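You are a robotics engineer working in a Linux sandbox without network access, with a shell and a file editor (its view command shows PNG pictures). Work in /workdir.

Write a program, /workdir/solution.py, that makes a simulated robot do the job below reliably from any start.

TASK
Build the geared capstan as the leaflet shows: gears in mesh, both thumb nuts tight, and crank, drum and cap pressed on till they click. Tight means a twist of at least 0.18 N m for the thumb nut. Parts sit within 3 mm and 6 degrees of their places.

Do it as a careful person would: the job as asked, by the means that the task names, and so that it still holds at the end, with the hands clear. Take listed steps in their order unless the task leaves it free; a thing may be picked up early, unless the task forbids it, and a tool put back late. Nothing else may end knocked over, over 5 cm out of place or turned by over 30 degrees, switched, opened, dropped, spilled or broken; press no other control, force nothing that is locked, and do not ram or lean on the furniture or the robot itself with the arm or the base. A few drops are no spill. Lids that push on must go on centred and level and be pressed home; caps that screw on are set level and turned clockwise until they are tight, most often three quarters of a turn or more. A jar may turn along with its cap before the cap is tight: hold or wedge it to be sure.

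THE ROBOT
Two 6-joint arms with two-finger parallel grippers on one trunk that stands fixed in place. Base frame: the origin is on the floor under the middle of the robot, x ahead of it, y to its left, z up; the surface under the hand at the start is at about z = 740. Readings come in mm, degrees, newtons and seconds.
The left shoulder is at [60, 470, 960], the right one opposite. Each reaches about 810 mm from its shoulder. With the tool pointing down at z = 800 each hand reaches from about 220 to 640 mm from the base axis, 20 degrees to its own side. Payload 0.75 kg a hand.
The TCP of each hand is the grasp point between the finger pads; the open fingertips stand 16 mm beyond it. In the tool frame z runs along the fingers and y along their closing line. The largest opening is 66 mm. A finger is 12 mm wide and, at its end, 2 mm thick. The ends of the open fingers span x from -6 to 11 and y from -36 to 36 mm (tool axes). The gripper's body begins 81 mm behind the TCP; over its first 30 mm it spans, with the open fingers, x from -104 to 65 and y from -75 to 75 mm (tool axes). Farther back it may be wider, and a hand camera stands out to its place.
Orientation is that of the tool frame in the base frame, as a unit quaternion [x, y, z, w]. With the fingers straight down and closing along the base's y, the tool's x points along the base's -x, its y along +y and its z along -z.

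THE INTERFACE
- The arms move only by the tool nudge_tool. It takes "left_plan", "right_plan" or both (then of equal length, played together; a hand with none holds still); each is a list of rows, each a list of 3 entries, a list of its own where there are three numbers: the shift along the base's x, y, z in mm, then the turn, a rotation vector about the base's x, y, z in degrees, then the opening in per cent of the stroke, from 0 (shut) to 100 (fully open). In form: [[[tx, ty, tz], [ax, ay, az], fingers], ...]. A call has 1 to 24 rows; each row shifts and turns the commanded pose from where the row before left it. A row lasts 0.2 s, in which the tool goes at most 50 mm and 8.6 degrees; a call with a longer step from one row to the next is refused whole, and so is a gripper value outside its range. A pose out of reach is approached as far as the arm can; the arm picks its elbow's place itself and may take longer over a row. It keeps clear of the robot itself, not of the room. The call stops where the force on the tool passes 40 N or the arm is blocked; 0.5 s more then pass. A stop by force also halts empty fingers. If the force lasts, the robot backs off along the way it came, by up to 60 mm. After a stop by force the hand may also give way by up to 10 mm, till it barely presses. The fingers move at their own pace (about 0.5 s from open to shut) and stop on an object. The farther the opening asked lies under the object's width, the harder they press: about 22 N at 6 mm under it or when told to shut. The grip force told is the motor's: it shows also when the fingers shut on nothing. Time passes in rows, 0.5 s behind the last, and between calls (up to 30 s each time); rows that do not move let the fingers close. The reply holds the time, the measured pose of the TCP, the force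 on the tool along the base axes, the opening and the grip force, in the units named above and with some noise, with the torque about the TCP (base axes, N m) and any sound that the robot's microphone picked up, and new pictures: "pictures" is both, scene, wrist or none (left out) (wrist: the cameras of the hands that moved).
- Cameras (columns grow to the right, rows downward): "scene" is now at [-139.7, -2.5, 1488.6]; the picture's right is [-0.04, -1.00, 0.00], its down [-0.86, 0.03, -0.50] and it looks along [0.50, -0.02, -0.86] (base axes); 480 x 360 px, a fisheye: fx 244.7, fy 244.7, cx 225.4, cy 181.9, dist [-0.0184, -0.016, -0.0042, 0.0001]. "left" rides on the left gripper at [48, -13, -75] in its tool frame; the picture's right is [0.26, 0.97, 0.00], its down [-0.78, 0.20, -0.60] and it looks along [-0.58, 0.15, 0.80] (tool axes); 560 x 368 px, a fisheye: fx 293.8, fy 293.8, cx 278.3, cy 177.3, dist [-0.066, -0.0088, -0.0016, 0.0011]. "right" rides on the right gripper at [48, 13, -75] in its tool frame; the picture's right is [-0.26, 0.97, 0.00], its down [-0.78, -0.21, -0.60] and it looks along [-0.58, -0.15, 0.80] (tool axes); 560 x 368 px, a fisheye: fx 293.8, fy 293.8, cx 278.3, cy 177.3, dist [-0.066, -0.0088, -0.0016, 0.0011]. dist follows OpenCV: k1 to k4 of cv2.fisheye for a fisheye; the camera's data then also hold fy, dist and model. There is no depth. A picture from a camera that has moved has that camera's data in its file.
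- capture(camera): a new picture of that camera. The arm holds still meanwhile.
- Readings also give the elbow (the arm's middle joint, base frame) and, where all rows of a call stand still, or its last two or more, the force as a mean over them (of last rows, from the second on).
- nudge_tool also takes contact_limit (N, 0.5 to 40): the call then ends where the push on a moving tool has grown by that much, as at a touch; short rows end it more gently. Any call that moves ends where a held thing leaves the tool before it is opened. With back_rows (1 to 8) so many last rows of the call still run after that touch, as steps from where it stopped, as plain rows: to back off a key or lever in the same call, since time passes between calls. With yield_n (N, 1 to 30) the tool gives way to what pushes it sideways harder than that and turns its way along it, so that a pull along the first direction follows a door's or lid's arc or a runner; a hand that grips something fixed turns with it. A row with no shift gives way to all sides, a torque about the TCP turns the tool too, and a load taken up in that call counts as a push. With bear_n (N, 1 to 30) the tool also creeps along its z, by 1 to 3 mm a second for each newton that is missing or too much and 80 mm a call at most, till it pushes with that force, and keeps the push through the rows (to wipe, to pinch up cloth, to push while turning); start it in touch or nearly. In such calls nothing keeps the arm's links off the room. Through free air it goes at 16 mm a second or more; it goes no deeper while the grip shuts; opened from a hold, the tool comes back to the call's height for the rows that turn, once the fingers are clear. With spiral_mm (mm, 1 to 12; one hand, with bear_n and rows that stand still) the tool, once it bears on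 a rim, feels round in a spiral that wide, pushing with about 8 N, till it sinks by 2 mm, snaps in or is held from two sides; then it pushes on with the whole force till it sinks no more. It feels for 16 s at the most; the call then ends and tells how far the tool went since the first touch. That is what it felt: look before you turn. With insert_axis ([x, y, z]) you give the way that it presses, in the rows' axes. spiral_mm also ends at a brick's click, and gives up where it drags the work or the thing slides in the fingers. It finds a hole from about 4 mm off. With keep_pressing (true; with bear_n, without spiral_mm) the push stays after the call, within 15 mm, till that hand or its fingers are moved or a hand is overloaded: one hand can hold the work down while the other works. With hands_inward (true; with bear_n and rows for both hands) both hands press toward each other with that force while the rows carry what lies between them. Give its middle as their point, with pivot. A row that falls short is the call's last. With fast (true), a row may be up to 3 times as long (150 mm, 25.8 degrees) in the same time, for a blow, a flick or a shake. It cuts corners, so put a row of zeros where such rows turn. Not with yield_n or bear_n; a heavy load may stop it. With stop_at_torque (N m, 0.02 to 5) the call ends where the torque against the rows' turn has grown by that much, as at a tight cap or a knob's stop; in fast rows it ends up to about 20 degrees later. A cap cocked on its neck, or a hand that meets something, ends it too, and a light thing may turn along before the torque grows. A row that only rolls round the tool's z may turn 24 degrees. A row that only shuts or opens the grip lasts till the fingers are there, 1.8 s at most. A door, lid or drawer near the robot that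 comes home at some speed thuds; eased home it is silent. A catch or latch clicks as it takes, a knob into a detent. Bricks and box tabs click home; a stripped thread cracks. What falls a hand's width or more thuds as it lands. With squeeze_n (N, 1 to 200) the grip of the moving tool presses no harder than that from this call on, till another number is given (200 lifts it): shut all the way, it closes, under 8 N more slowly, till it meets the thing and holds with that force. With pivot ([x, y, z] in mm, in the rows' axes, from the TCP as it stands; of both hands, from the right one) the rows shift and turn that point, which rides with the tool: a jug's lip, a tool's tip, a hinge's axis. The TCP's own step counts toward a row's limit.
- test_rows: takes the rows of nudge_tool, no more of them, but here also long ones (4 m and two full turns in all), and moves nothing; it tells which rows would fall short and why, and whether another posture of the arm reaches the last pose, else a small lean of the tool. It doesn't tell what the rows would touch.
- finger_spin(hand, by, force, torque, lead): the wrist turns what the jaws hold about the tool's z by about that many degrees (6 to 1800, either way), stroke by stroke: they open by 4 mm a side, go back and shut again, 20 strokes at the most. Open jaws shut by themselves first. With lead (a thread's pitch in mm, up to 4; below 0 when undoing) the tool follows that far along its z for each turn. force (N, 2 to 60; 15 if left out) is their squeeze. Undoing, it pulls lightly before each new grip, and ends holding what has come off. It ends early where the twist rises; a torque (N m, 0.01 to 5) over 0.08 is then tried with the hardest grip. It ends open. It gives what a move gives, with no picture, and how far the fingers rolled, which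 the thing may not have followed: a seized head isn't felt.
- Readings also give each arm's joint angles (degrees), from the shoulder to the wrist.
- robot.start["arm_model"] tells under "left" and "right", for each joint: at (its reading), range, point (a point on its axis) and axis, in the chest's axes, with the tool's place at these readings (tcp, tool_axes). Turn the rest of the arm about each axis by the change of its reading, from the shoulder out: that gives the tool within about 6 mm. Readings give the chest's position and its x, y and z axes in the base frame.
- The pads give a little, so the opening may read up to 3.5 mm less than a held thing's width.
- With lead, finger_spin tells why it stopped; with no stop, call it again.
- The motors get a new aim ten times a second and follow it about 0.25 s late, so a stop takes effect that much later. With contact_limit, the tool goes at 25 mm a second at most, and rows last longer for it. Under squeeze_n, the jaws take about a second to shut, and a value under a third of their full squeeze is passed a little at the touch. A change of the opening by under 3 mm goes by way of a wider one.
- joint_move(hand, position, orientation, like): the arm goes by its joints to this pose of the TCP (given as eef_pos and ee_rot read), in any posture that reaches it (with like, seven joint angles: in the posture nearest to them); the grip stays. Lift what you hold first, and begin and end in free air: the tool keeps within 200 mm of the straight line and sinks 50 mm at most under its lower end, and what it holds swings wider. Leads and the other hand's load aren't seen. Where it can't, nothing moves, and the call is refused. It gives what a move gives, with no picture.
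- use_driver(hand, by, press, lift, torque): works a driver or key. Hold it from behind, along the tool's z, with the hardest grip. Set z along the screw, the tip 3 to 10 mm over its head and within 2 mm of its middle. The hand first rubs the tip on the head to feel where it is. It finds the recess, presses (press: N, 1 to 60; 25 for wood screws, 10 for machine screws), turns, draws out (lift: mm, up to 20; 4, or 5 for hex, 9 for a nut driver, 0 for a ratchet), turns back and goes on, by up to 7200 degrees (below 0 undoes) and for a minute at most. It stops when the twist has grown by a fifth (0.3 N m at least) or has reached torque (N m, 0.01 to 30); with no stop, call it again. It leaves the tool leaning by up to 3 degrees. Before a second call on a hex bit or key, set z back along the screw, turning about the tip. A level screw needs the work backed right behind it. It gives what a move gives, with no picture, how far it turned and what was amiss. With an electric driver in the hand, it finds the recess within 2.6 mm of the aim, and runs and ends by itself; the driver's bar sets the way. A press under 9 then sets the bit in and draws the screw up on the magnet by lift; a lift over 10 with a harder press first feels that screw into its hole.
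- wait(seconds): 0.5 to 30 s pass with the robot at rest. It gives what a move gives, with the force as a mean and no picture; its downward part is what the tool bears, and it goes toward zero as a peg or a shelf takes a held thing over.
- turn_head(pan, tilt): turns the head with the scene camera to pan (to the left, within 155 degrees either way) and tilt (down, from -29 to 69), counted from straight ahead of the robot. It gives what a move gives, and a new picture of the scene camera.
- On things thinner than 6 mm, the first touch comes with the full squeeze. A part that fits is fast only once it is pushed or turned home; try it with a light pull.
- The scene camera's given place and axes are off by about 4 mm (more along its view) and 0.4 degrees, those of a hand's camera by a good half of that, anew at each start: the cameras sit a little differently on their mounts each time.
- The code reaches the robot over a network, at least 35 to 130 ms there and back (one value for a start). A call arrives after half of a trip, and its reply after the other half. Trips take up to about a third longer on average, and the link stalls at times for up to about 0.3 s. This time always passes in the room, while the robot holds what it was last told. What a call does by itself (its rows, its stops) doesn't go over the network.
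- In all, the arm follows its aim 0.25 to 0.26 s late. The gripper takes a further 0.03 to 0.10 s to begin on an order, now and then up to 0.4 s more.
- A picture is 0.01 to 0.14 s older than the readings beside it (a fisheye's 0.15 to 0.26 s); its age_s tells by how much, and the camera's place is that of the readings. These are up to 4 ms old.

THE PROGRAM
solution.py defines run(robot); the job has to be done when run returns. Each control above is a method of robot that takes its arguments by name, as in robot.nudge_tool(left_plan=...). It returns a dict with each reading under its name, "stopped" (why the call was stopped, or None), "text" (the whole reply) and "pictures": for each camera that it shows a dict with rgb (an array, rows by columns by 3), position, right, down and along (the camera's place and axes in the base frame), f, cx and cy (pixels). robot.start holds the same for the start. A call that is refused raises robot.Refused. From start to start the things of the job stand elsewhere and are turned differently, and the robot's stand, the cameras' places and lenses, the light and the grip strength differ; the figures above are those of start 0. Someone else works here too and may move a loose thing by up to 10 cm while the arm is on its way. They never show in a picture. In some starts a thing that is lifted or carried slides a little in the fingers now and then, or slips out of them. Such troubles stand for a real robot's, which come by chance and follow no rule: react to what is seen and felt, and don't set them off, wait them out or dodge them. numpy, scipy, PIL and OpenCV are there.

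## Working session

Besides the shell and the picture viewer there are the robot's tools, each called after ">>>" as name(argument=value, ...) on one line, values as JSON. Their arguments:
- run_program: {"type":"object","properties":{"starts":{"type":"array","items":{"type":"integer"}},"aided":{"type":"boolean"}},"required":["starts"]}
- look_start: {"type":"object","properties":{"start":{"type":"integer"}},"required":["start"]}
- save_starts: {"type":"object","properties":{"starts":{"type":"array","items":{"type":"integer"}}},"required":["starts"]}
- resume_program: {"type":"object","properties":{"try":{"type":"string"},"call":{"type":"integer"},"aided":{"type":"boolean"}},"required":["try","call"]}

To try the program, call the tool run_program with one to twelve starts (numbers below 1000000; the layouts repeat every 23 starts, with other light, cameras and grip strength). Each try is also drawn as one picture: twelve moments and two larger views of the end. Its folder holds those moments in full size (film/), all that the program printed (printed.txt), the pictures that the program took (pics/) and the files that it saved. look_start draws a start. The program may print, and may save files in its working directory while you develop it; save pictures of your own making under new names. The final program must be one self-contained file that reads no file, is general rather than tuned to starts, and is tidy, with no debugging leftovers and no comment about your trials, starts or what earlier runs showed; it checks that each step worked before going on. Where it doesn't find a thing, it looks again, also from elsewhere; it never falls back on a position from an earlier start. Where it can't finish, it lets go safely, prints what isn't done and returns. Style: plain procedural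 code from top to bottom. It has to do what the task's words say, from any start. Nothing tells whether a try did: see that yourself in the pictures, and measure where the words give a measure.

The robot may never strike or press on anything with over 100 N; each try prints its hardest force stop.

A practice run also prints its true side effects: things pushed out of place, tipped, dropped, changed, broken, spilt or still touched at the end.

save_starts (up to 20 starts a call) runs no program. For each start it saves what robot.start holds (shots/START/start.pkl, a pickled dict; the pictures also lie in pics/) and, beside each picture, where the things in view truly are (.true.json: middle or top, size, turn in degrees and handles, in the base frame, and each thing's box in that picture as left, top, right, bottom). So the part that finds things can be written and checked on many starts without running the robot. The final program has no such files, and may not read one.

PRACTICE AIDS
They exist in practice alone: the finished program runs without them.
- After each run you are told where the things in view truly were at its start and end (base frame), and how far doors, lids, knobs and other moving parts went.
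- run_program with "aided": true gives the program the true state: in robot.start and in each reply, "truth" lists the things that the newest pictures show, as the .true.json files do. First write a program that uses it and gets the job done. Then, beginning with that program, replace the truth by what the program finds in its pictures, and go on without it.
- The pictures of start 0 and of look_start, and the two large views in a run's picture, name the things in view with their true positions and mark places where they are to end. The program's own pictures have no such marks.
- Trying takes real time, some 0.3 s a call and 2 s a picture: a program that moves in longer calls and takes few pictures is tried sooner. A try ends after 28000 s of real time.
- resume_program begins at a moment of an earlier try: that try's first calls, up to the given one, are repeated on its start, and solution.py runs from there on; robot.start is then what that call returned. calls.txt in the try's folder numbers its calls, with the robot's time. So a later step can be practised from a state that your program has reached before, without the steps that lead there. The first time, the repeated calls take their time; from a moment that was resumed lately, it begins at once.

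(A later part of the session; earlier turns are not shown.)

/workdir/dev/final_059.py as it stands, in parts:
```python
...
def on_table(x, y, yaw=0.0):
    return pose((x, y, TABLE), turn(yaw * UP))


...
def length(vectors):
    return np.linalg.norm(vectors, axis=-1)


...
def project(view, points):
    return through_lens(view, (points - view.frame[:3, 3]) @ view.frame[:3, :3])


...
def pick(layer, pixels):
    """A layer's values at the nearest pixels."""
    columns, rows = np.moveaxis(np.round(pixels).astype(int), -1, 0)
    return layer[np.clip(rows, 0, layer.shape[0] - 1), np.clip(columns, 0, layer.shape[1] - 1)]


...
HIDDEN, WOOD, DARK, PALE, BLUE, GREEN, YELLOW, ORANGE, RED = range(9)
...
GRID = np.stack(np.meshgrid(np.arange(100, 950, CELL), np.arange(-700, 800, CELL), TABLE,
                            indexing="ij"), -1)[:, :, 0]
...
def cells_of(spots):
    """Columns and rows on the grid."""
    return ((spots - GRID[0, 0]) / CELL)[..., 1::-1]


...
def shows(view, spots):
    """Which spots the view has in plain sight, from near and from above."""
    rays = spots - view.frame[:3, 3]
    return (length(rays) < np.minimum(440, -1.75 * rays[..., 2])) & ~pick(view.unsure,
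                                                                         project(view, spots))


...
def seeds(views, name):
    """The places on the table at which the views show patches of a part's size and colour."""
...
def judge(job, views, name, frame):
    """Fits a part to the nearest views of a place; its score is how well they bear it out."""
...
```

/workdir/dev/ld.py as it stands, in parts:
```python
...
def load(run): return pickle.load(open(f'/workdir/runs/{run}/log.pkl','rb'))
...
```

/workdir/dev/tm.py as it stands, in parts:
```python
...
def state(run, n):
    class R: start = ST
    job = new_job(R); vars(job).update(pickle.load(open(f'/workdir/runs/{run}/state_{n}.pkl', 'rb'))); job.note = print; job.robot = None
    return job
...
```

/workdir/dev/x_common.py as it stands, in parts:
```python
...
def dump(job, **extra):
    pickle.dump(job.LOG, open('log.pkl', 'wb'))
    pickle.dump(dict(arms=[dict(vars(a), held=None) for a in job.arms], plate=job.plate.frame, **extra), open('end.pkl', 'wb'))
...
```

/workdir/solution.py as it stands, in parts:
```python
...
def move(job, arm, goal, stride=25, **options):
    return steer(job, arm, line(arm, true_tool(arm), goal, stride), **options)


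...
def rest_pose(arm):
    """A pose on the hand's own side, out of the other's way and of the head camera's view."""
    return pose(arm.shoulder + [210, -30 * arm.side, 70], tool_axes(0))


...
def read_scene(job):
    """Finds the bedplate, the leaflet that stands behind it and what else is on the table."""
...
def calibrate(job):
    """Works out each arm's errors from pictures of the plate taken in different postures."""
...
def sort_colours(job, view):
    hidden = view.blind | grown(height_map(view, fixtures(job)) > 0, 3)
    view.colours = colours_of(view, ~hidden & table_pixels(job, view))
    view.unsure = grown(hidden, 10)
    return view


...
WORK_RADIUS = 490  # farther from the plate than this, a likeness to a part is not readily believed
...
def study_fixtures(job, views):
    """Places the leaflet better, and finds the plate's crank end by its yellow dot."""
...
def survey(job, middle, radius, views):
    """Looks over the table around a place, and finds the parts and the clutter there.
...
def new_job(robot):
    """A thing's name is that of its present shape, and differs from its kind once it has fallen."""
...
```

View /tmp/m.png

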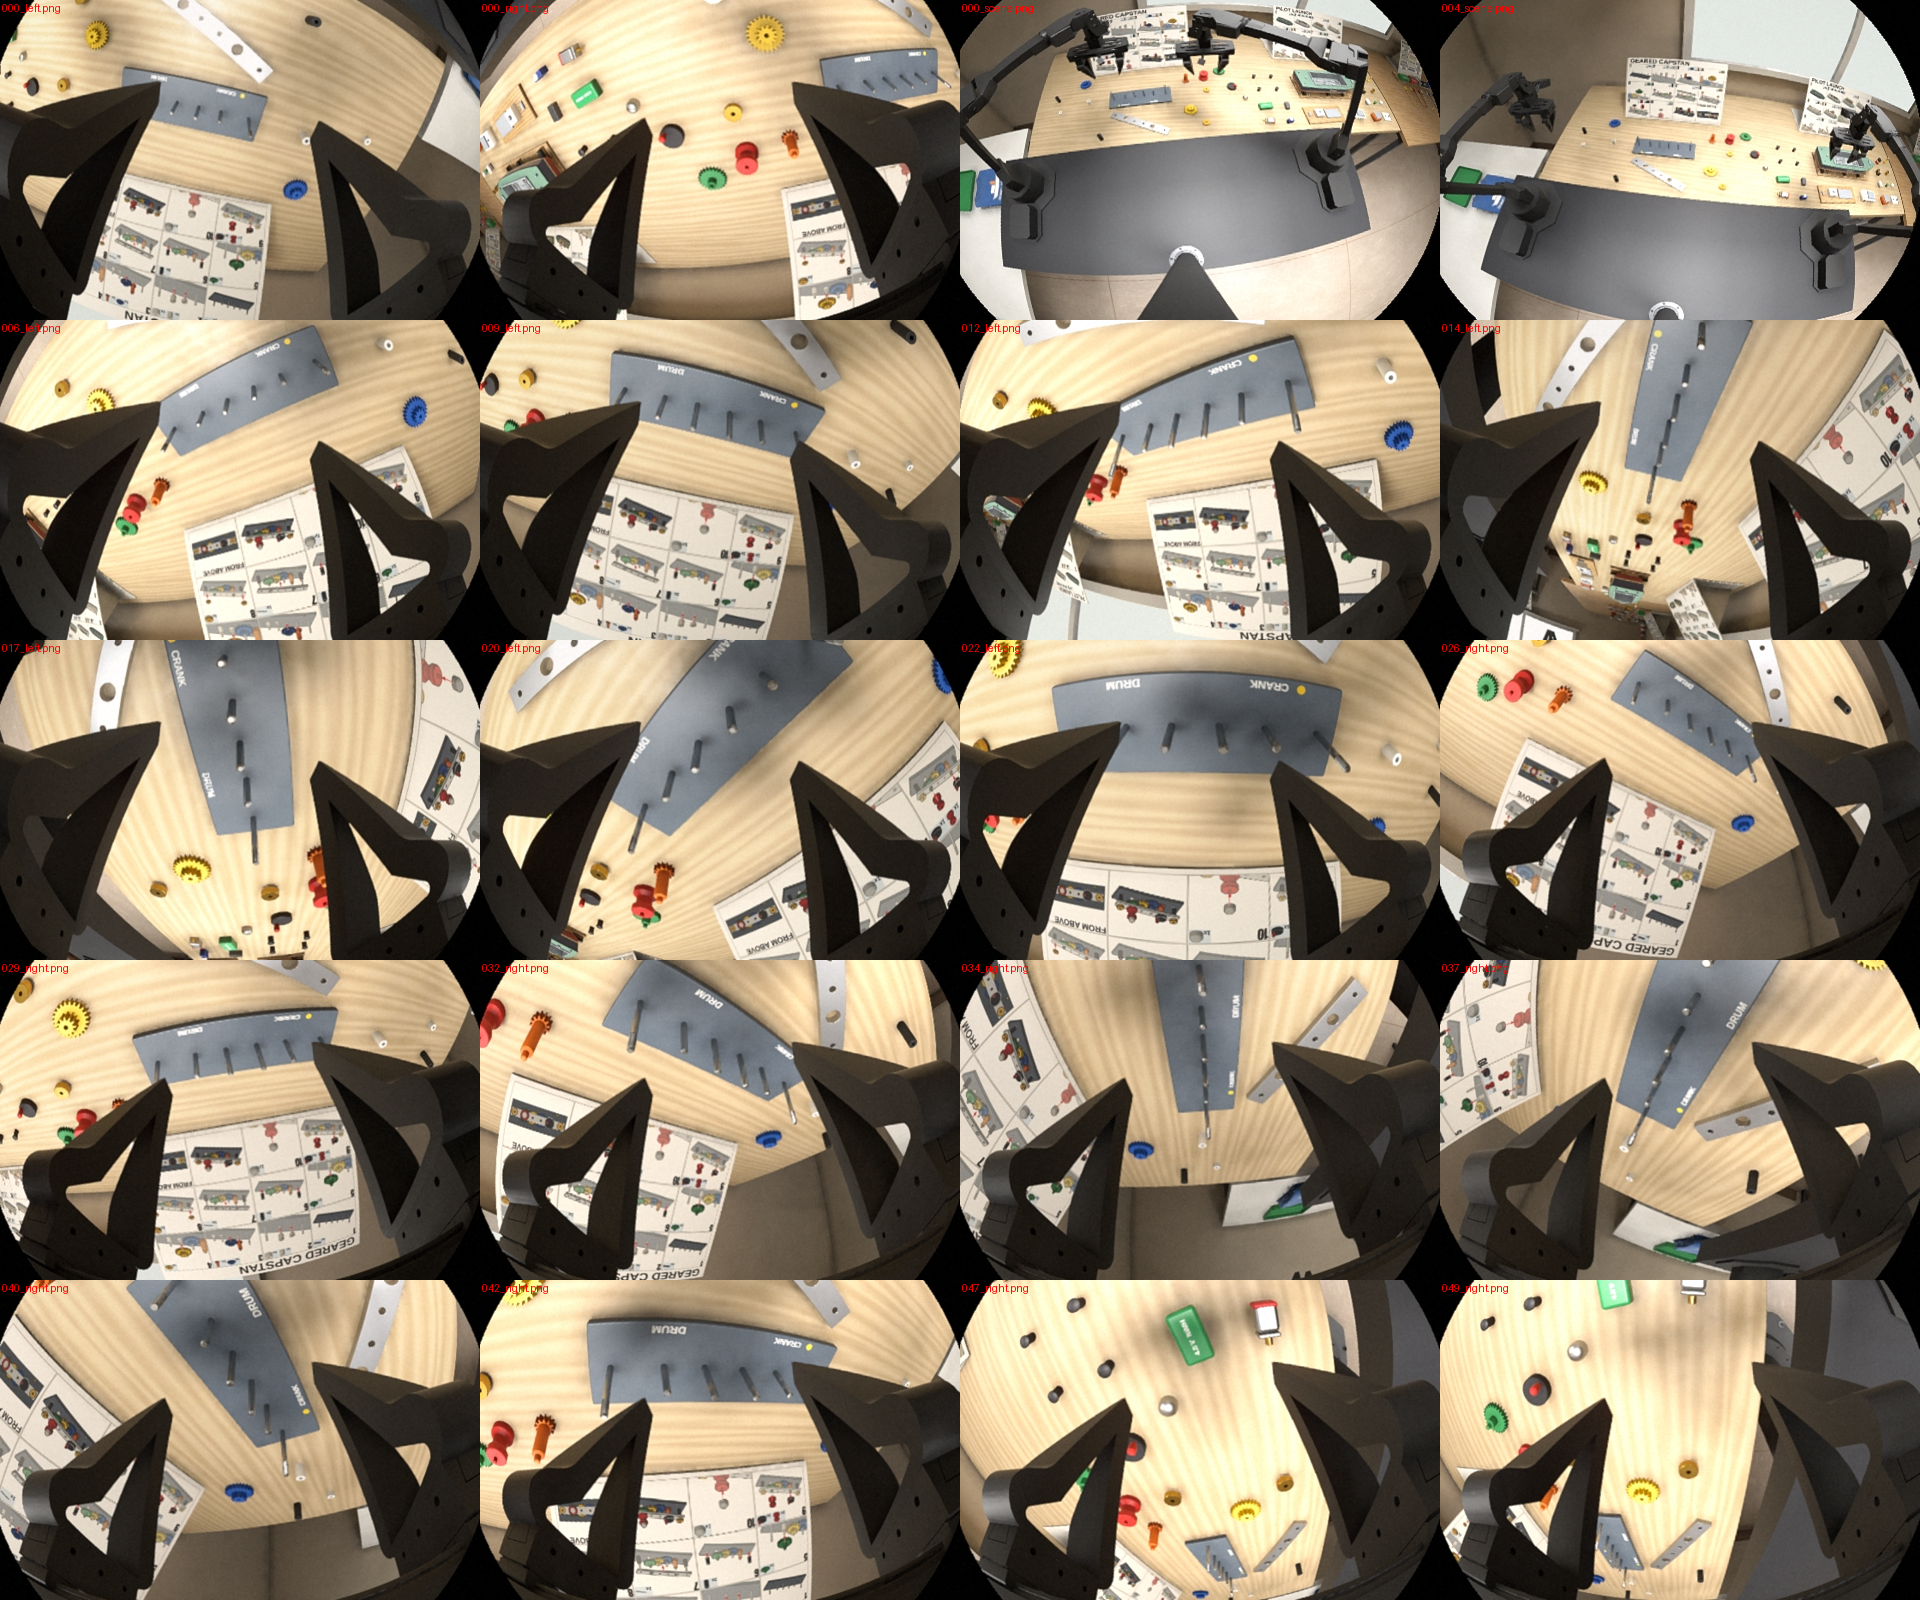

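```bash
cd /workdir; cat dev/final_059.py > solution.py; cat >> solution.py <<'E'


def run(robot):
    import pickle
    job = new_job(robot)
    for arm in job.arms:
        move(job, arm, rest_pose(arm), 35)
    read_scene(job)
    views = calibrate(job)
    study_fixtures(job, views)
    views = [sort_colours(job, view) for view in views]
    survey(job, job.plate.frame[:3, 3], WORK_RADIUS, views)
    print([(p.name, None if p.frame is None else p.frame[:2, 3].round()) for p in job.parts])
    more = []
    survey(job, job.plate.frame[:3, 3], 1000, more)
    job.robot = None
    pickle.dump((job, views, more), open("state.pkl", "wb"))
E
grep -n "def sort_colours" -A60 dev/final_059.py; grep -n "^COLOURS" -B6 -A22 dev/final_059.py; grep -n "^def locate" -A45 dev/final_059.py; grep -n "^def tints" -A10 dev/final_059.py; grep -n "Record" dev/final_059.py | head -3
```

```text
1084:def sort_colours(job, view):
1085-    hidden = view.blind | grown(height_map(view, fixtures(job)) > 0, 3)
1086-    view.colours = colours_of(view, ~hidden & table_pixels(job, view))
1087-    view.unsure = grown(hidden, 10)
1088-    return view
1089-
1090-
1091-def inspect(job, arm):
1092-    return sort_colours(job, look(job, arm))
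1093-
1094-
1095-def turns_of(thing):
1096-    period, step = TURNS.get(thing.name, (1, 1))
1097-    return np.arange(-(period // step // 2), period / step / 2) * step * DEG
1098-
1099-
1100-def cover_for(job, view, thing):
1101-    """The height map of the other things that may hide some of this one."""
1102-    others = [other for other in placed(job) if other.frame is not thing.frame
1103-              and length(other.frame[:2, 3] - thing.frame[:2, 3]) < 200]
1104-    return height_map(view, others)
1105-
1106-
1107-def inside_and_around(view, thing):
1108-    inside = height_map(view, [thing]) > 0
1109-    return inside, grown(inside, 7) & ~grown(inside, 2)
1110-
1111-
1112-def likeness(view, thing):
1113-    """From 0 to 1, how well the thing's colours fill its outline, with bare wood around it."""
1114-    inside, around = (view.colours[mask] for mask in inside_and_around(view, thing))
1115-    share = np.isin(inside, COLOURS[thing.name]).sum() / (np.sum(inside != HIDDEN) + 10)
1116-    bare = 1 - np.sum(around > WOOD) / (np.sum(around != HIDDEN) + 10)
1117-    if thing.name == "cap":  # its flanks mirror the wood
1118-        share = np.interp(share, (0, 0.33, 0.55, 1), (0, 0.9, 0.9, 0.3))
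1119-    return share * bare ** 3
1120-
1121-
1122-def search_by_colour(view, thing, reach):
1123-    """The thing's pose, shifted so that its outline best encloses a patch of its colours."""
1124-    shifts, scores = level_shifts(reach, 1.5), 0
1125-    middle = carry(thing.frame, skin(thing)).mean(axis=0)
1126-    moves = project(view, middle + shifts) - project(view, middle)
1127-    own = np.isin(view.colours, COLOURS[thing.name]) * 1.0 - (view.colours == WOOD)
1128-    for sign, mask in zip((1, -1), inside_and_around(view, thing)):
1129-        pixels = np.argwhere(mask)[::mask.sum() // 400 + 1, ::-1]
1130-        scores += sign * pick(own, pixels + moves[:, None]).sum(axis=1) / (len(pixels) + 1)
1131-    return nudged(thing.frame, np.r_[shifts[scores.argmax()], 0, 0, 0])
1132-
1133-
1134-def locate(job, view, thing, reach):
1135-    """Measures a thing that stands upright within reach of where it is thought to be."""
1136-    cover, turns, layers = cover_for(job, view, thing), turns_of(thing), edge_layers(view, 1)
1137-
1138-    def starts():
1139-        if reach > 4:
1140-            yield search_by_colour(view, thing, reach)
1141-            yield search(view, thing, edge_layers(view, 2), reach, 2, turns[::2], cover)[1]
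1142-        yield search(view, thing, layers, reach, 1, turns[::2], cover)[1]
1143-
1144-    def fit_from(frame):
1059-# ---------------------------------------------------------------- measuring things
1060-
1061-# For things that are not round: the range of turns to search through, and the step, in degrees.
1062-TURNS = {"pinion": (30, 3), "blue gear": (30, 2.5), "yellow gear": (30, 2.5),
1063-         "output gear": (15, 2.5), "crank": (360, 12), "bridge bar": (13.5, 1.5),
1064-         "nut on edge": (180, 10)}
1065:COLOURS = {"short spacer": [PALE], "long spacer": [PALE], "pinion": [ORANGE], "blue gear": [BLUE],
1066-           "yellow gear": [YELLOW], "output gear": [GREEN], "pillar": [DARK], "bridge bar": [PALE],
1067-           "crank": [DARK, RED], "drum": [RED], "cap": [PALE, DARK], "thumb nut": [YELLOW, PALE],
1068-           "upturned nut": [YELLOW, PALE], "nut on edge": [YELLOW, PALE]}
1069-# The ways a thumb nut can rest, with weights for the edges found: those of its collar are faint.
1070-NUT_RESTS = {"thumb nut": 1.0, "upturned nut": 1.38, "nut on edge": 1.0}
1071-# The bar's long sides are found even if it has moved along them, and the cap's outline is faint.
1072-LEAST_FOUND = {"bridge bar": 0.72, "cap": 0.1}
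1073-
1074-
1075-def placed(job):
1076-    return [thing for thing in job.things if thing.frame is not None]
1077-
1078-
1079-def fixtures(job):
1080-    """The leaflet, the plate and what is built on it."""
1081-    return [job.leaflet, job.plate] + [part for part in job.parts if part.seat is not None]
1082-
1083-
1084-def sort_colours(job, view):
1085-    hidden = view.blind | grown(height_map(view, fixtures(job)) > 0, 3)
1086-    view.colours = colours_of(view, ~hidden & table_pixels(job, view))
1087-    view.unsure = grown(hidden, 10)
1134:def locate(job, view, thing, reach):
1135-    """Measures a thing that stands upright within reach of where it is thought to be."""
1136-    cover, turns, layers = cover_for(job, view, thing), turns_of(thing), edge_layers(view, 1)
1137-
1138-    def starts():
1139-        if reach > 4:
1140-            yield search_by_colour(view, thing, reach)
1141-            yield search(view, thing, edge_layers(view, 2), reach, 2, turns[::2], cover)[1]
1142-        yield search(view, thing, layers, reach, 1, turns[::2], cover)[1]
1143-
1144-    def fit_from(frame):
1145-        guess = Record(name=thing.name, frame=frame)
1146-        guess.frame = search(view, guess, layers, 3, 1, turns, cover)[1]
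1147-        fit = fit_thing(view, guess, spread((4, 4, 0.8), (0.3, 0.3, 4)), (3, 2, 1.5), cover)
1148-        fit.likeness = likeness(view, Record(name=thing.name, frame=fit.frame))
1149-        fit.score = fit.found * fit.likeness
1150-        return fit
1151-
1152-    fits = []
1153-    for frame in starts():
1154-        fits.append(fit_from(frame))
1155-        if fits[-1].score > 0.6:
1156-            break
1157-    best = max(fits, key=lambda fit: fit.score)
1158-    ray = best.frame[:3, 3] - view.frame[:3, 3]
1159-    if ray[2] > -120:  # from close by, it matters if the hand is a little higher or lower than read
1160-        for frame in [nudged(best.frame, np.r_[ray * rise / ray[2], 0, 0, 0]) for rise in (-2, 2)]:
1161-            fit = fit_from(frame)
1162-            if fit.found > best.found + 0.17:
1163-                best = fit
1164-    return best
1165-
1166-
1167-def borne_out(part, fit):
1168-    """Whether a close picture shows enough of the part's outline to trust the fit."""
1169-    return fit.found > LEAST_FOUND.get(part.name, 0.25)
1170-
1171-
1172-def measure_part(job, arm, part, reach):
1173-    """Measures a part; from an upright hand, it is also seen in which way a loose nut rests."""
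1174-    view = inspect(job, arm)
1175-    fit = locate(job, view, part, reach)
1176-    if part.name in NUT_RESTS and part.seat is None and tilt_of(true_tool(arm)) > 170 * DEG:
1177-        others = [(name, locate(job, view, Record(name=name, frame=part.frame), reach))
1178-                  for name in NUT_RESTS if name != part.name]
1179-        name, other = max(others, key=lambda pair: NUT_RESTS[pair[0]] * pair[1].found)
686:def tints(image):
687-    """Brightness, redness and blueness, as logarithms."""
688-    red, green, blue = np.moveaxis(np.log(image + 6), -1, 0)
689-    return np.stack([(red + green + blue) / 3, red - green, blue - green], -1)
690-
691-
692-def against_wood(view, table):
693-    """Each pixel's tints less those of the wood around it."""
694-    tint = tints(view.image)
695-    off = tint - np.median(tint[table], axis=0)
696-    wood = table & (length(off[..., 1:]) < 0.1) & (off[..., 0] > -0.9)
10:from types import SimpleNamespace as Record
131:    arm = Record(name=name, side=side, error=ERROR_MEAN.copy(), held=None, grip=None,
362:    return Record(rings=rings, ahead=ahead, middles=(rings[:-1] + ahead[1:]) / 2, rim=rim,
```

>>> run_program(starts=[2547])

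```text
start 2547: the program ran to its end; ended at 233 s after 92 calls; force stops 0; side effects: none; picture: runs/061_start2547/film.png
truly, at the start (base frame, mm): drive pinion middle [518.0, -84.0, 766.0], turned -165.0 degrees; double gear middle [574.0, 338.0, 750.0], turned -24.0 degrees; double gear middle [353.0, -84.0, 750.0], turned -138.0 degrees; output gear middle [568.0, -229.0, 755.0], turned 105.0 degrees; short spacer middle [426.0, 434.0, 745.0], turned 62.0 degrees; long spacer middle [454.0, 306.0, 751.0], turned -139.0 degrees; bridge pillar middle [264.0, 246.0, 757.0], turned 118.0 degrees; bridge bar middle [316.0, 106.0, 744.0], turned -119.0 degrees; thumb nut middle [284.0, -129.0, 747.0], turned -161.0 degrees; thumb nut middle [451.0, -157.0, 747.0], turned 142.0 degrees; hand crank middle [466.0, -262.0, 754.0], turned -142.0 degrees; capstan drum middle [529.0, -158.0, 763.0], turned -175.0 degrees; drum cap middle [396.0, -301.0, 748.0], turned -167.0 degrees; capstan bedplate middle [445.0, 100.0, 775.0], turned -90.0 degrees; launch battery middle [345.0, -370.0, 750.0], turned -86.0 degrees; launch motor middle [270.0, -361.0, 750.0], turned -96.0 degrees
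truly, at the end (base frame, mm): drive pinion middle [518.0, -84.0, 766.0], turned -165.0 degrees; double gear middle [574.0, 338.0, 750.0], turned -24.0 degrees; double gear middle [353.0, -84.0, 750.0], turned -138.0 degrees; output gear middle [568.0, -229.0, 755.0], turned 105.0 degrees; short spacer middle [426.0, 434.0, 745.0], turned 62.0 degrees; long spacer middle [454.0, 306.0, 751.0], turned -139.0 degrees; bridge pillar middle [501.0, 455.0, 757.0], turned 130.0 degrees; bridge pillar middle [264.0, 246.0, 757.0], turned 118.0 degrees; bridge bar middle [316.0, 106.0, 744.0], turned -119.0 degrees; thumb nut middle [284.0, -129.0, 747.0], turned -161.0 degrees; thumb nut middle [451.0, -157.0, 747.0], turned 142.0 degrees; hand crank middle [466.0, -262.0, 754.0], turned -142.0 degrees; capstan drum middle [529.0, -158.0, 763.0], turned -175.0 degrees; drum cap middle [396.0, -301.0, 748.0], turned -167.0 degrees; capstan bedplate middle [445.0, 100.0, 775.0], turned -90.0 degrees; steering servo middle [265.0, -450.0, 753.0], turned -82.0 degrees
[('short spacer', None), ('long spacer', array([452., 301.])), ('pinion', array([512., -90.])), ('blue gear', array([574., 332.])), ('yellow gear', array([348., -86.])), ('output gear', array([ 558., -234.])), ('pillar', array([262., 244.])), ('pillar', None), ('bridge bar', array([312., 103.])), ('thumb nut', array([ 443., -159.])), ('thumb nut', array([ 278., -131.])), ('crank', array([ 457., -266.])), ('drum', array([ 522., -163.])), ('cap', array([ 392., -304.]))]
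```

```bash
cd /workdir; cp dev/final_059.py solution.py; ls runs/061_start2547
```

```text
calls.txt
film
film.png
pics
printed.txt
solution.py
state.pkl
```

```bash
cd /workdir/dev; sed -n 686,740p final_059.py; cat > s2547.py <<'E'
import sys, pickle, time, importlib
S = importlib.import_module(sys.argv[1]); globals().update(vars(S))
from PIL import Image
job, views, more = pickle.load(open('/workdir/runs/061_start2547/state.pkl','rb'))
tiles=[]
pal=np.array([[0,0,0],[200,170,120],[255,255,255],[60,60,160],[255,0,0],[255,128,0],[255,255,0],[0,255,0],[0,0,255],[255,0,255],[0,255,255],[99,99,99]],np.uint8)
for nm,spot in (('short spacer',np.array([426,431,745.])),('pillar',np.array([501,452,757.]))):
  row=[]
  for i,v in enumerate(views+more):
    p=project(v,spot)
    if not(30<p[0]<530 and 30<p[1]<338) or length(spot-v.frame[:3,3])>450: continue
    x,y=p.astype(int)
    if v.blind[y,x]: continue
    print(nm,i,length(spot-v.frame[:3,3]).round(),shows(v,spot),pick(job.table,cells_of(spot)),np.bincount(v.colours[y-12:y+12,x-12:x+12].ravel()+1))
    a=np.clip(v.image[y-30:y+30,x-30:x+30],0,255).astype(np.uint8); b=pal[v.colours[y-30:y+30,x-30:x+30]+(HIDDEN<0)]
    row.append(np.vstack([a,b]))
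  tiles+=row
  print([s[:2,3].round() for s in seeds(views+more,nm)])
  g=judge(job,views+more,nm,on_table(*spot[:2])); print(g.score,g.frame[:2,3])
Image.fromarray(np.hstack(tiles)).resize((180*len(tiles),360),0).save('/tmp/m.png')
print(HIDDEN,WOOD,PALE,DARK)
E
python3 s2547.py final_059
```

```text
def tints(image):
    """Brightness, redness and blueness, as logarithms."""
    red, green, blue = np.moveaxis(np.log(image + 6), -1, 0)
    return np.stack([(red + green + blue) / 3, red - green, blue - green], -1)


def against_wood(view, table):
    """Each pixel's tints less those of the wood around it."""
    tint = tints(view.image)
    off = tint - np.median(tint[table], axis=0)
    wood = table & (length(off[..., 1:]) < 0.1) & (off[..., 0] > -0.9)
    for blur in (0.035 * view.focal, 0.018 * view.focal):
        small = cv2.resize(np.dstack([tint, np.ones(wood.shape)]) * wood[..., None], None,
                           fx=0.25, fy=0.25, interpolation=cv2.INTER_AREA)
        near, far = (cv2.GaussianBlur(small, (0, 0), width) for width in (blur, 6 * blur))
        sums = cv2.resize(near + far / 100, wood.shape[::-1])
        off = tint - sums[..., :3] / (sums[..., 3:] + 1e-9)
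        wood = table & (length(off[..., 1:]) < 0.08) & (np.abs(off[..., 0]) < 0.3)
    return off


def colours_of(view, table):
    """Sorts the pixels that show the table, or a thing before it, by colour."""
    if table.sum() < 500:
        return np.full(table.shape, HIDDEN)
    light, red, blue = np.moveaxis(against_wood(view, table), -1, 0)
    colours = np.where((blue - red > 0.14) | (light > 0.28), PALE, WOOD)
    colours[light < -0.7] = DARK
    hue, strength = (np.arctan2(blue, red) / DEG - 30) % 360 + 30, np.hypot(red, blue)
    for colour, low, high, least in HUES:
        colours[(hue > low) & (hue <= high) & (strength > least)] = colour
    return np.where(table, colours, HIDDEN)


def grown(mask, steps):
    """A mask made wider by so many pixels, or narrower if that is below zero."""
    disc = cv2.getStructuringElement(cv2.MORPH_ELLIPSE, (2 * abs(steps) + 1,) * 2)
    return (cv2.dilate if steps > 0 else cv2.erode)(mask.astype(np.uint8), disc) > 0


def patches(mask, least):
    """The rows and columns of each connected patch of at least so many pixels."""
    count, numbers, stats, _ = cv2.connectedComponentsWithStats(mask.astype(np.uint8))
    return [np.nonzero(numbers == number) for number in range(1, count)
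            if stats[number, cv2.CC_STAT_AREA] >= least]


# ---------------------------------------------------------------- keeping clear

# The hand behind its fingers, as boxes in the left tool's frame: rail, cameras and wrist.
HAND_BOXES = [((-30, -76, -112), (30, 76, -80)), ((-105, -27, -145), (-30, 27, -92)),
              ((30, -28, -102), (66, 2, -73)), ((-34, -34, -230), (34, 34, -112))]
BODY_POINTS = np.array([point for low, high in HAND_BOXES for point in product(*(
    np.linspace(a, b, int((b - a) / step) + 2) for a, b, step in zip(low, high, (16, 16, 40))))])
FINGER_POINTS = np.vstack([np.linspace(FINGER[0][a], FINGER[0][b], 12) for a, b in
short spacer 18 367.0 True False [  0 576]
[array([ 512., -373.]), array([454., 296.]), array([ 342., -379.]), array([ 392., -303.]), array([ 338., -470.]), array([ 343., -362.]), array([ 513., -449.]), array([ 462., -264.]), array([ 262., -361.]), array([575., 325.]), array([ 407., -332.]), array([ 370., -271.]), array([464., 306.]), array([ 436., -456.]), array([ 440., -372.]), array([ 392., -256.]), array([ 428., -321.]), array([ 410., -254.]), array([259., 229.]), array([ 290., -555.]), array([ 268., -444.]), array([ 470., -328.]), array([ 452., -327.]), array([ 346., -392.]), array([ 269., -375.]), array([ 347., -576.]), array([ 431., -364.]), array([ 523., -457.]), array([ 273., -354.]), array([ 258., -469.]), array([ 281., -607.]), array([ 524., -372.]), array([ 229., -606.]), array([ 364., -399.]), array([ 355., -372.]), array([ 350., -461.]), array([473., 293.]), array([ 345., -481.]), array([ 531., -384.]), array([ 284., -567.])]
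0.0 [415.29738537 432.37160495]
[array([ 513., -373.]), array([ 340., -458.]), array([ 434., -373.]), array([ 514., -452.]), array([ 458., -262.]), array([ 432., -453.]), array([262., 246.]), array([ 241., -583.]), array([ 254., -457.]), array([ 287., -532.]), array([338., 151.]), array([ 256., -440.]), array([ 358., -383.]), array([ 756., -544.]), array([ 380., -584.]), array([ 332., -472.]), array([545., 330.]), array([ 539., -213.]), array([ 730., -543.]), array([285.,  60.])]
0.0 [492.60822041 447.6608736 ]
0 1 3 2
```

View /tmp/m.png

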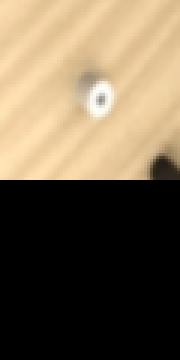

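```bash
cd /workdir/dev; grep -n "job.table" final_059.py; grep -n "^def read_scene" -B75 -A50 final_059.py; python3 - <<'E'
import pickle, numpy as np
from final_059 import *
from PIL import Image
job, views, more = pickle.load(open('/workdir/runs/061_start2547/state.pkl','rb'))
v=job.overview
top=np.clip(pick(v.image,project(v,GRID)),0,255).astype(np.uint8)
m=top.copy(); m[~job.table]//=3
Image.fromarray(np.hstack([top[::-1,::-1],m[::-1,::-1]])).save('/tmp/m.png'); print(top.shape)
E
```

```text
905:    return pick(job.table, cells_of(at_height(view, np.stack([columns, rows], -1), TABLE)))
912:        job.table = table_cells(view)
933:    map_clutter(job, [view], job.table)
1338:    standing = region & grown(job.table, -5)
1439:    region = job.table & (length(GRID - middle) < radius)
1617:    spots = GRID[::2, ::2][grown(job.table, -8)[::2, ::2]]
850-
851-CELL = 5
852-GRID = np.stack(np.meshgrid(np.arange(100, 950, CELL), np.arange(-700, 800, CELL), TABLE,
853-                            indexing="ij"), -1)[:, :, 0]
854-HEAD_DOUBT = (6, 6, 0.1), (0.01, 0.01, 3)  # in mm and degrees, for a thing seen from the head
855-
856-
857-def cells_of(spots):
858-    """Columns and rows on the grid."""
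859-    return ((spots - GRID[0, 0]) / CELL)[..., 1::-1]
860-
861-
862-def find_oblong(filled, name):
863-    """The pose at which a flat thing best covers filled cells (1) amid bare ones (-1)."""
864-    half_x, half_y = SHAPES[name][0].columns[0][2:4]
865-    offsets = np.moveaxis(np.indices((61, 61)) - 30, 0, -1) * CELL
866-    best = -np.inf, None
867-    for yaw in np.arange(-90, 90, 3) * DEG:
868-        beyond = np.max(np.abs(offsets @ turn(yaw * UP)[:2, :2]) - [half_x, half_y], -1)
869-        inside, around = beyond < 0, (beyond > 6) & (beyond < 22)
870-        scores = cv2.filter2D(filled.astype(np.float32), -1,
871-                              inside / inside.sum() - around / around.sum()) / 2
872-        if scores.max() > best[0]:
873-            best = scores.max(), on_table(*GRID.reshape(-1, 3)[scores.argmax(), :2], yaw)
874-    return best
875-
876-
877-def head_view(job, pan, tilt):
878-    picture = call(job, "turn_head", pan=pan, tilt=tilt)["pictures"]["scene"]
879-    axes = np.transpose([picture[axis] for axis in ("right", "down", "along")])
880-    return new_view(picture, pose(picture["position"], Rotation.from_matrix(axes).as_matrix()))
881-
882-
883-def best_stretch(gains):
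884-    """The slice of a list that has the greatest sum."""
885-    sums = np.r_[0, np.cumsum(gains)]
886-    end = np.argmax(sums - np.minimum.accumulate(sums))
887-    return slice(np.argmin(sums[:end + 1]), end)
888-
889-
890-def table_cells(view):
891-    """The cells of the table top: the rectangle that is mostly wood."""
892-    tint = tints(cv2.remap(view.image, project(view, GRID).astype(np.float32), None,
893-                           cv2.INTER_LINEAR))
894-    ahead = (np.abs(GRID[..., 0] - 450) < 150) & (np.abs(GRID[..., 1]) < 400)
895-    off = cv2.GaussianBlur(tint, (0, 0), 1) - np.median(tint[ahead], axis=0)
896-    wood = (length(off[..., 1:]) < 0.09) & (off[..., 0] > -0.5)
897-    table = np.zeros(wood.shape, bool)
898-    table[best_stretch(wood[:, ahead.any(axis=0)].mean(axis=1) - 0.15),
899-          best_stretch(wood[ahead.any(axis=1)].mean(axis=0) - 0.25)] = True
900-    return grown(table, 2)
901-
902-
903-def table_pixels(job, view):
904-    rows, columns = np.indices(view.blind.shape)
905-    return pick(job.table, cells_of(at_height(view, np.stack([columns, rows], -1), TABLE)))
906-
907-
908-def spot_plate(job):
909-    """Finds the table and the bedplate on it with the head's camera, and returns its view."""
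910-    for pan, tilt in ((8, 55), (20, 62), (-5, 48)):
911-        view = head_view(job, pan, tilt)
912-        job.table = table_cells(view)
913-        view.colours = colours_of(view, ~view.blind & table_pixels(job, view))
914-        seen = pick(view.colours, project(view, GRID + 8 * UP))
915-        filled = np.isin(seen, (DARK, PALE, BLUE)) * 1.0 - (seen == WOOD)
916-        score, frame = find_oblong(filled, "bedplate")
917-        if score > 0.65:
918-            fit = fit_thing(view, Record(name="bedplate", frame=frame), spread(*HEAD_DOUBT), (3, 2),
919-                            contrast=PLATE_CONTRAST)
920-            put_plate(job, fit.frame)
921-            return view
922-    raise Trouble("the bedplate is not to be seen")
923-
924-
925:def read_scene(job):
926-    """Finds the bedplate, the leaflet that stands behind it and what else is on the table."""
927-    view = job.overview = spot_plate(job)
928-    leaflet = job.leaflet
929-    leaflet.frame = job.plate.frame @ pose((280, 0, 0))
930-    leaflet.frame = search(view, leaflet, edge_layers(view, 1.5), 150, 6,
931-                           np.arange(-12, 13, 3) * DEG)[1]
932-    leaflet.frame = fit_thing(view, leaflet, spread(*HEAD_DOUBT), (4, 2.5)).frame
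933-    map_clutter(job, [view], job.table)
934-
935-
936-# ---------------------------------------------------------------- calibration
937-
938-PLATE_CONTRAST = np.array([1, 0, -0.4])
939-# Views of the plate: the hand's yaw, lean ahead and lean aside, and the camera's height.
940-PLATE_VIEWS = [(0, 0, 0, 270), (45, 10, 12, 230), (0, 25, 0, 190), (-45, 10, -12, 230),
941-               (-70, 0, 0, 200), (-20, 0, 0, 190), (30, 0, 0, 190)]
942-
943-
944-def look(job, arm):
945-    reply = play(job, arm, [row(arm)], pictures="wrist")
946-    return hand_view(arm, reply["pictures"][arm.name])
947-
948-
949-def spread(shift, rotation):
950-    return np.diag(np.r_[np.broadcast_to(shift, 3), np.broadcast_to(rotation, 3) * DEG] ** 2)
951-
952-
953-def camera_doubt(view, frame, shift, rotation):
954-    """The covariance that doubt about the camera's pose gives to a frame in its picture."""
955-    lever = np.eye(6)
956-    lever[:3, 3:] = np.cross(np.eye(3), frame[:3, 3] - view.frame[:3, 3]).T
957-    return lever @ spread(shift, rotation) @ lever.T
958-
959-
960-def fit_thing(view, thing, covariance, windows, cover=None, expected=None, contrast=None):
961-    return fit_edges(view, thing.frame,
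962-                     lambda frame: outline(view, Record(name=thing.name, frame=frame), cover),
963-                     thing.frame if expected is None else expected,
964-                     covariance, windows, view.blind, contrast)
965-
966-
967-def calibrate_mount(view):
968-    """Finds where the camera sits on its hand, from the open fingers in its picture."""
969-    arm, edges = view.arm, finger_outline(view.gap)
970-    tool = true_tool(arm, view.joints)
971-    fits = [fit_edges(view, tool @ pose(5 * shift), lambda _: edges, tool, spread(3, 0.3),
972-                      (30, 20, 14, 8, 4, 2), view.rim, np.full(3, 0.6))
973-            for shift in (np.zeros(3), *np.eye(3), *-np.eye(3))]
974-    fit = max(fits, key=lambda fit: fit.found)
975-    if fit.found > 0.8:
(170, 300, 3)
```

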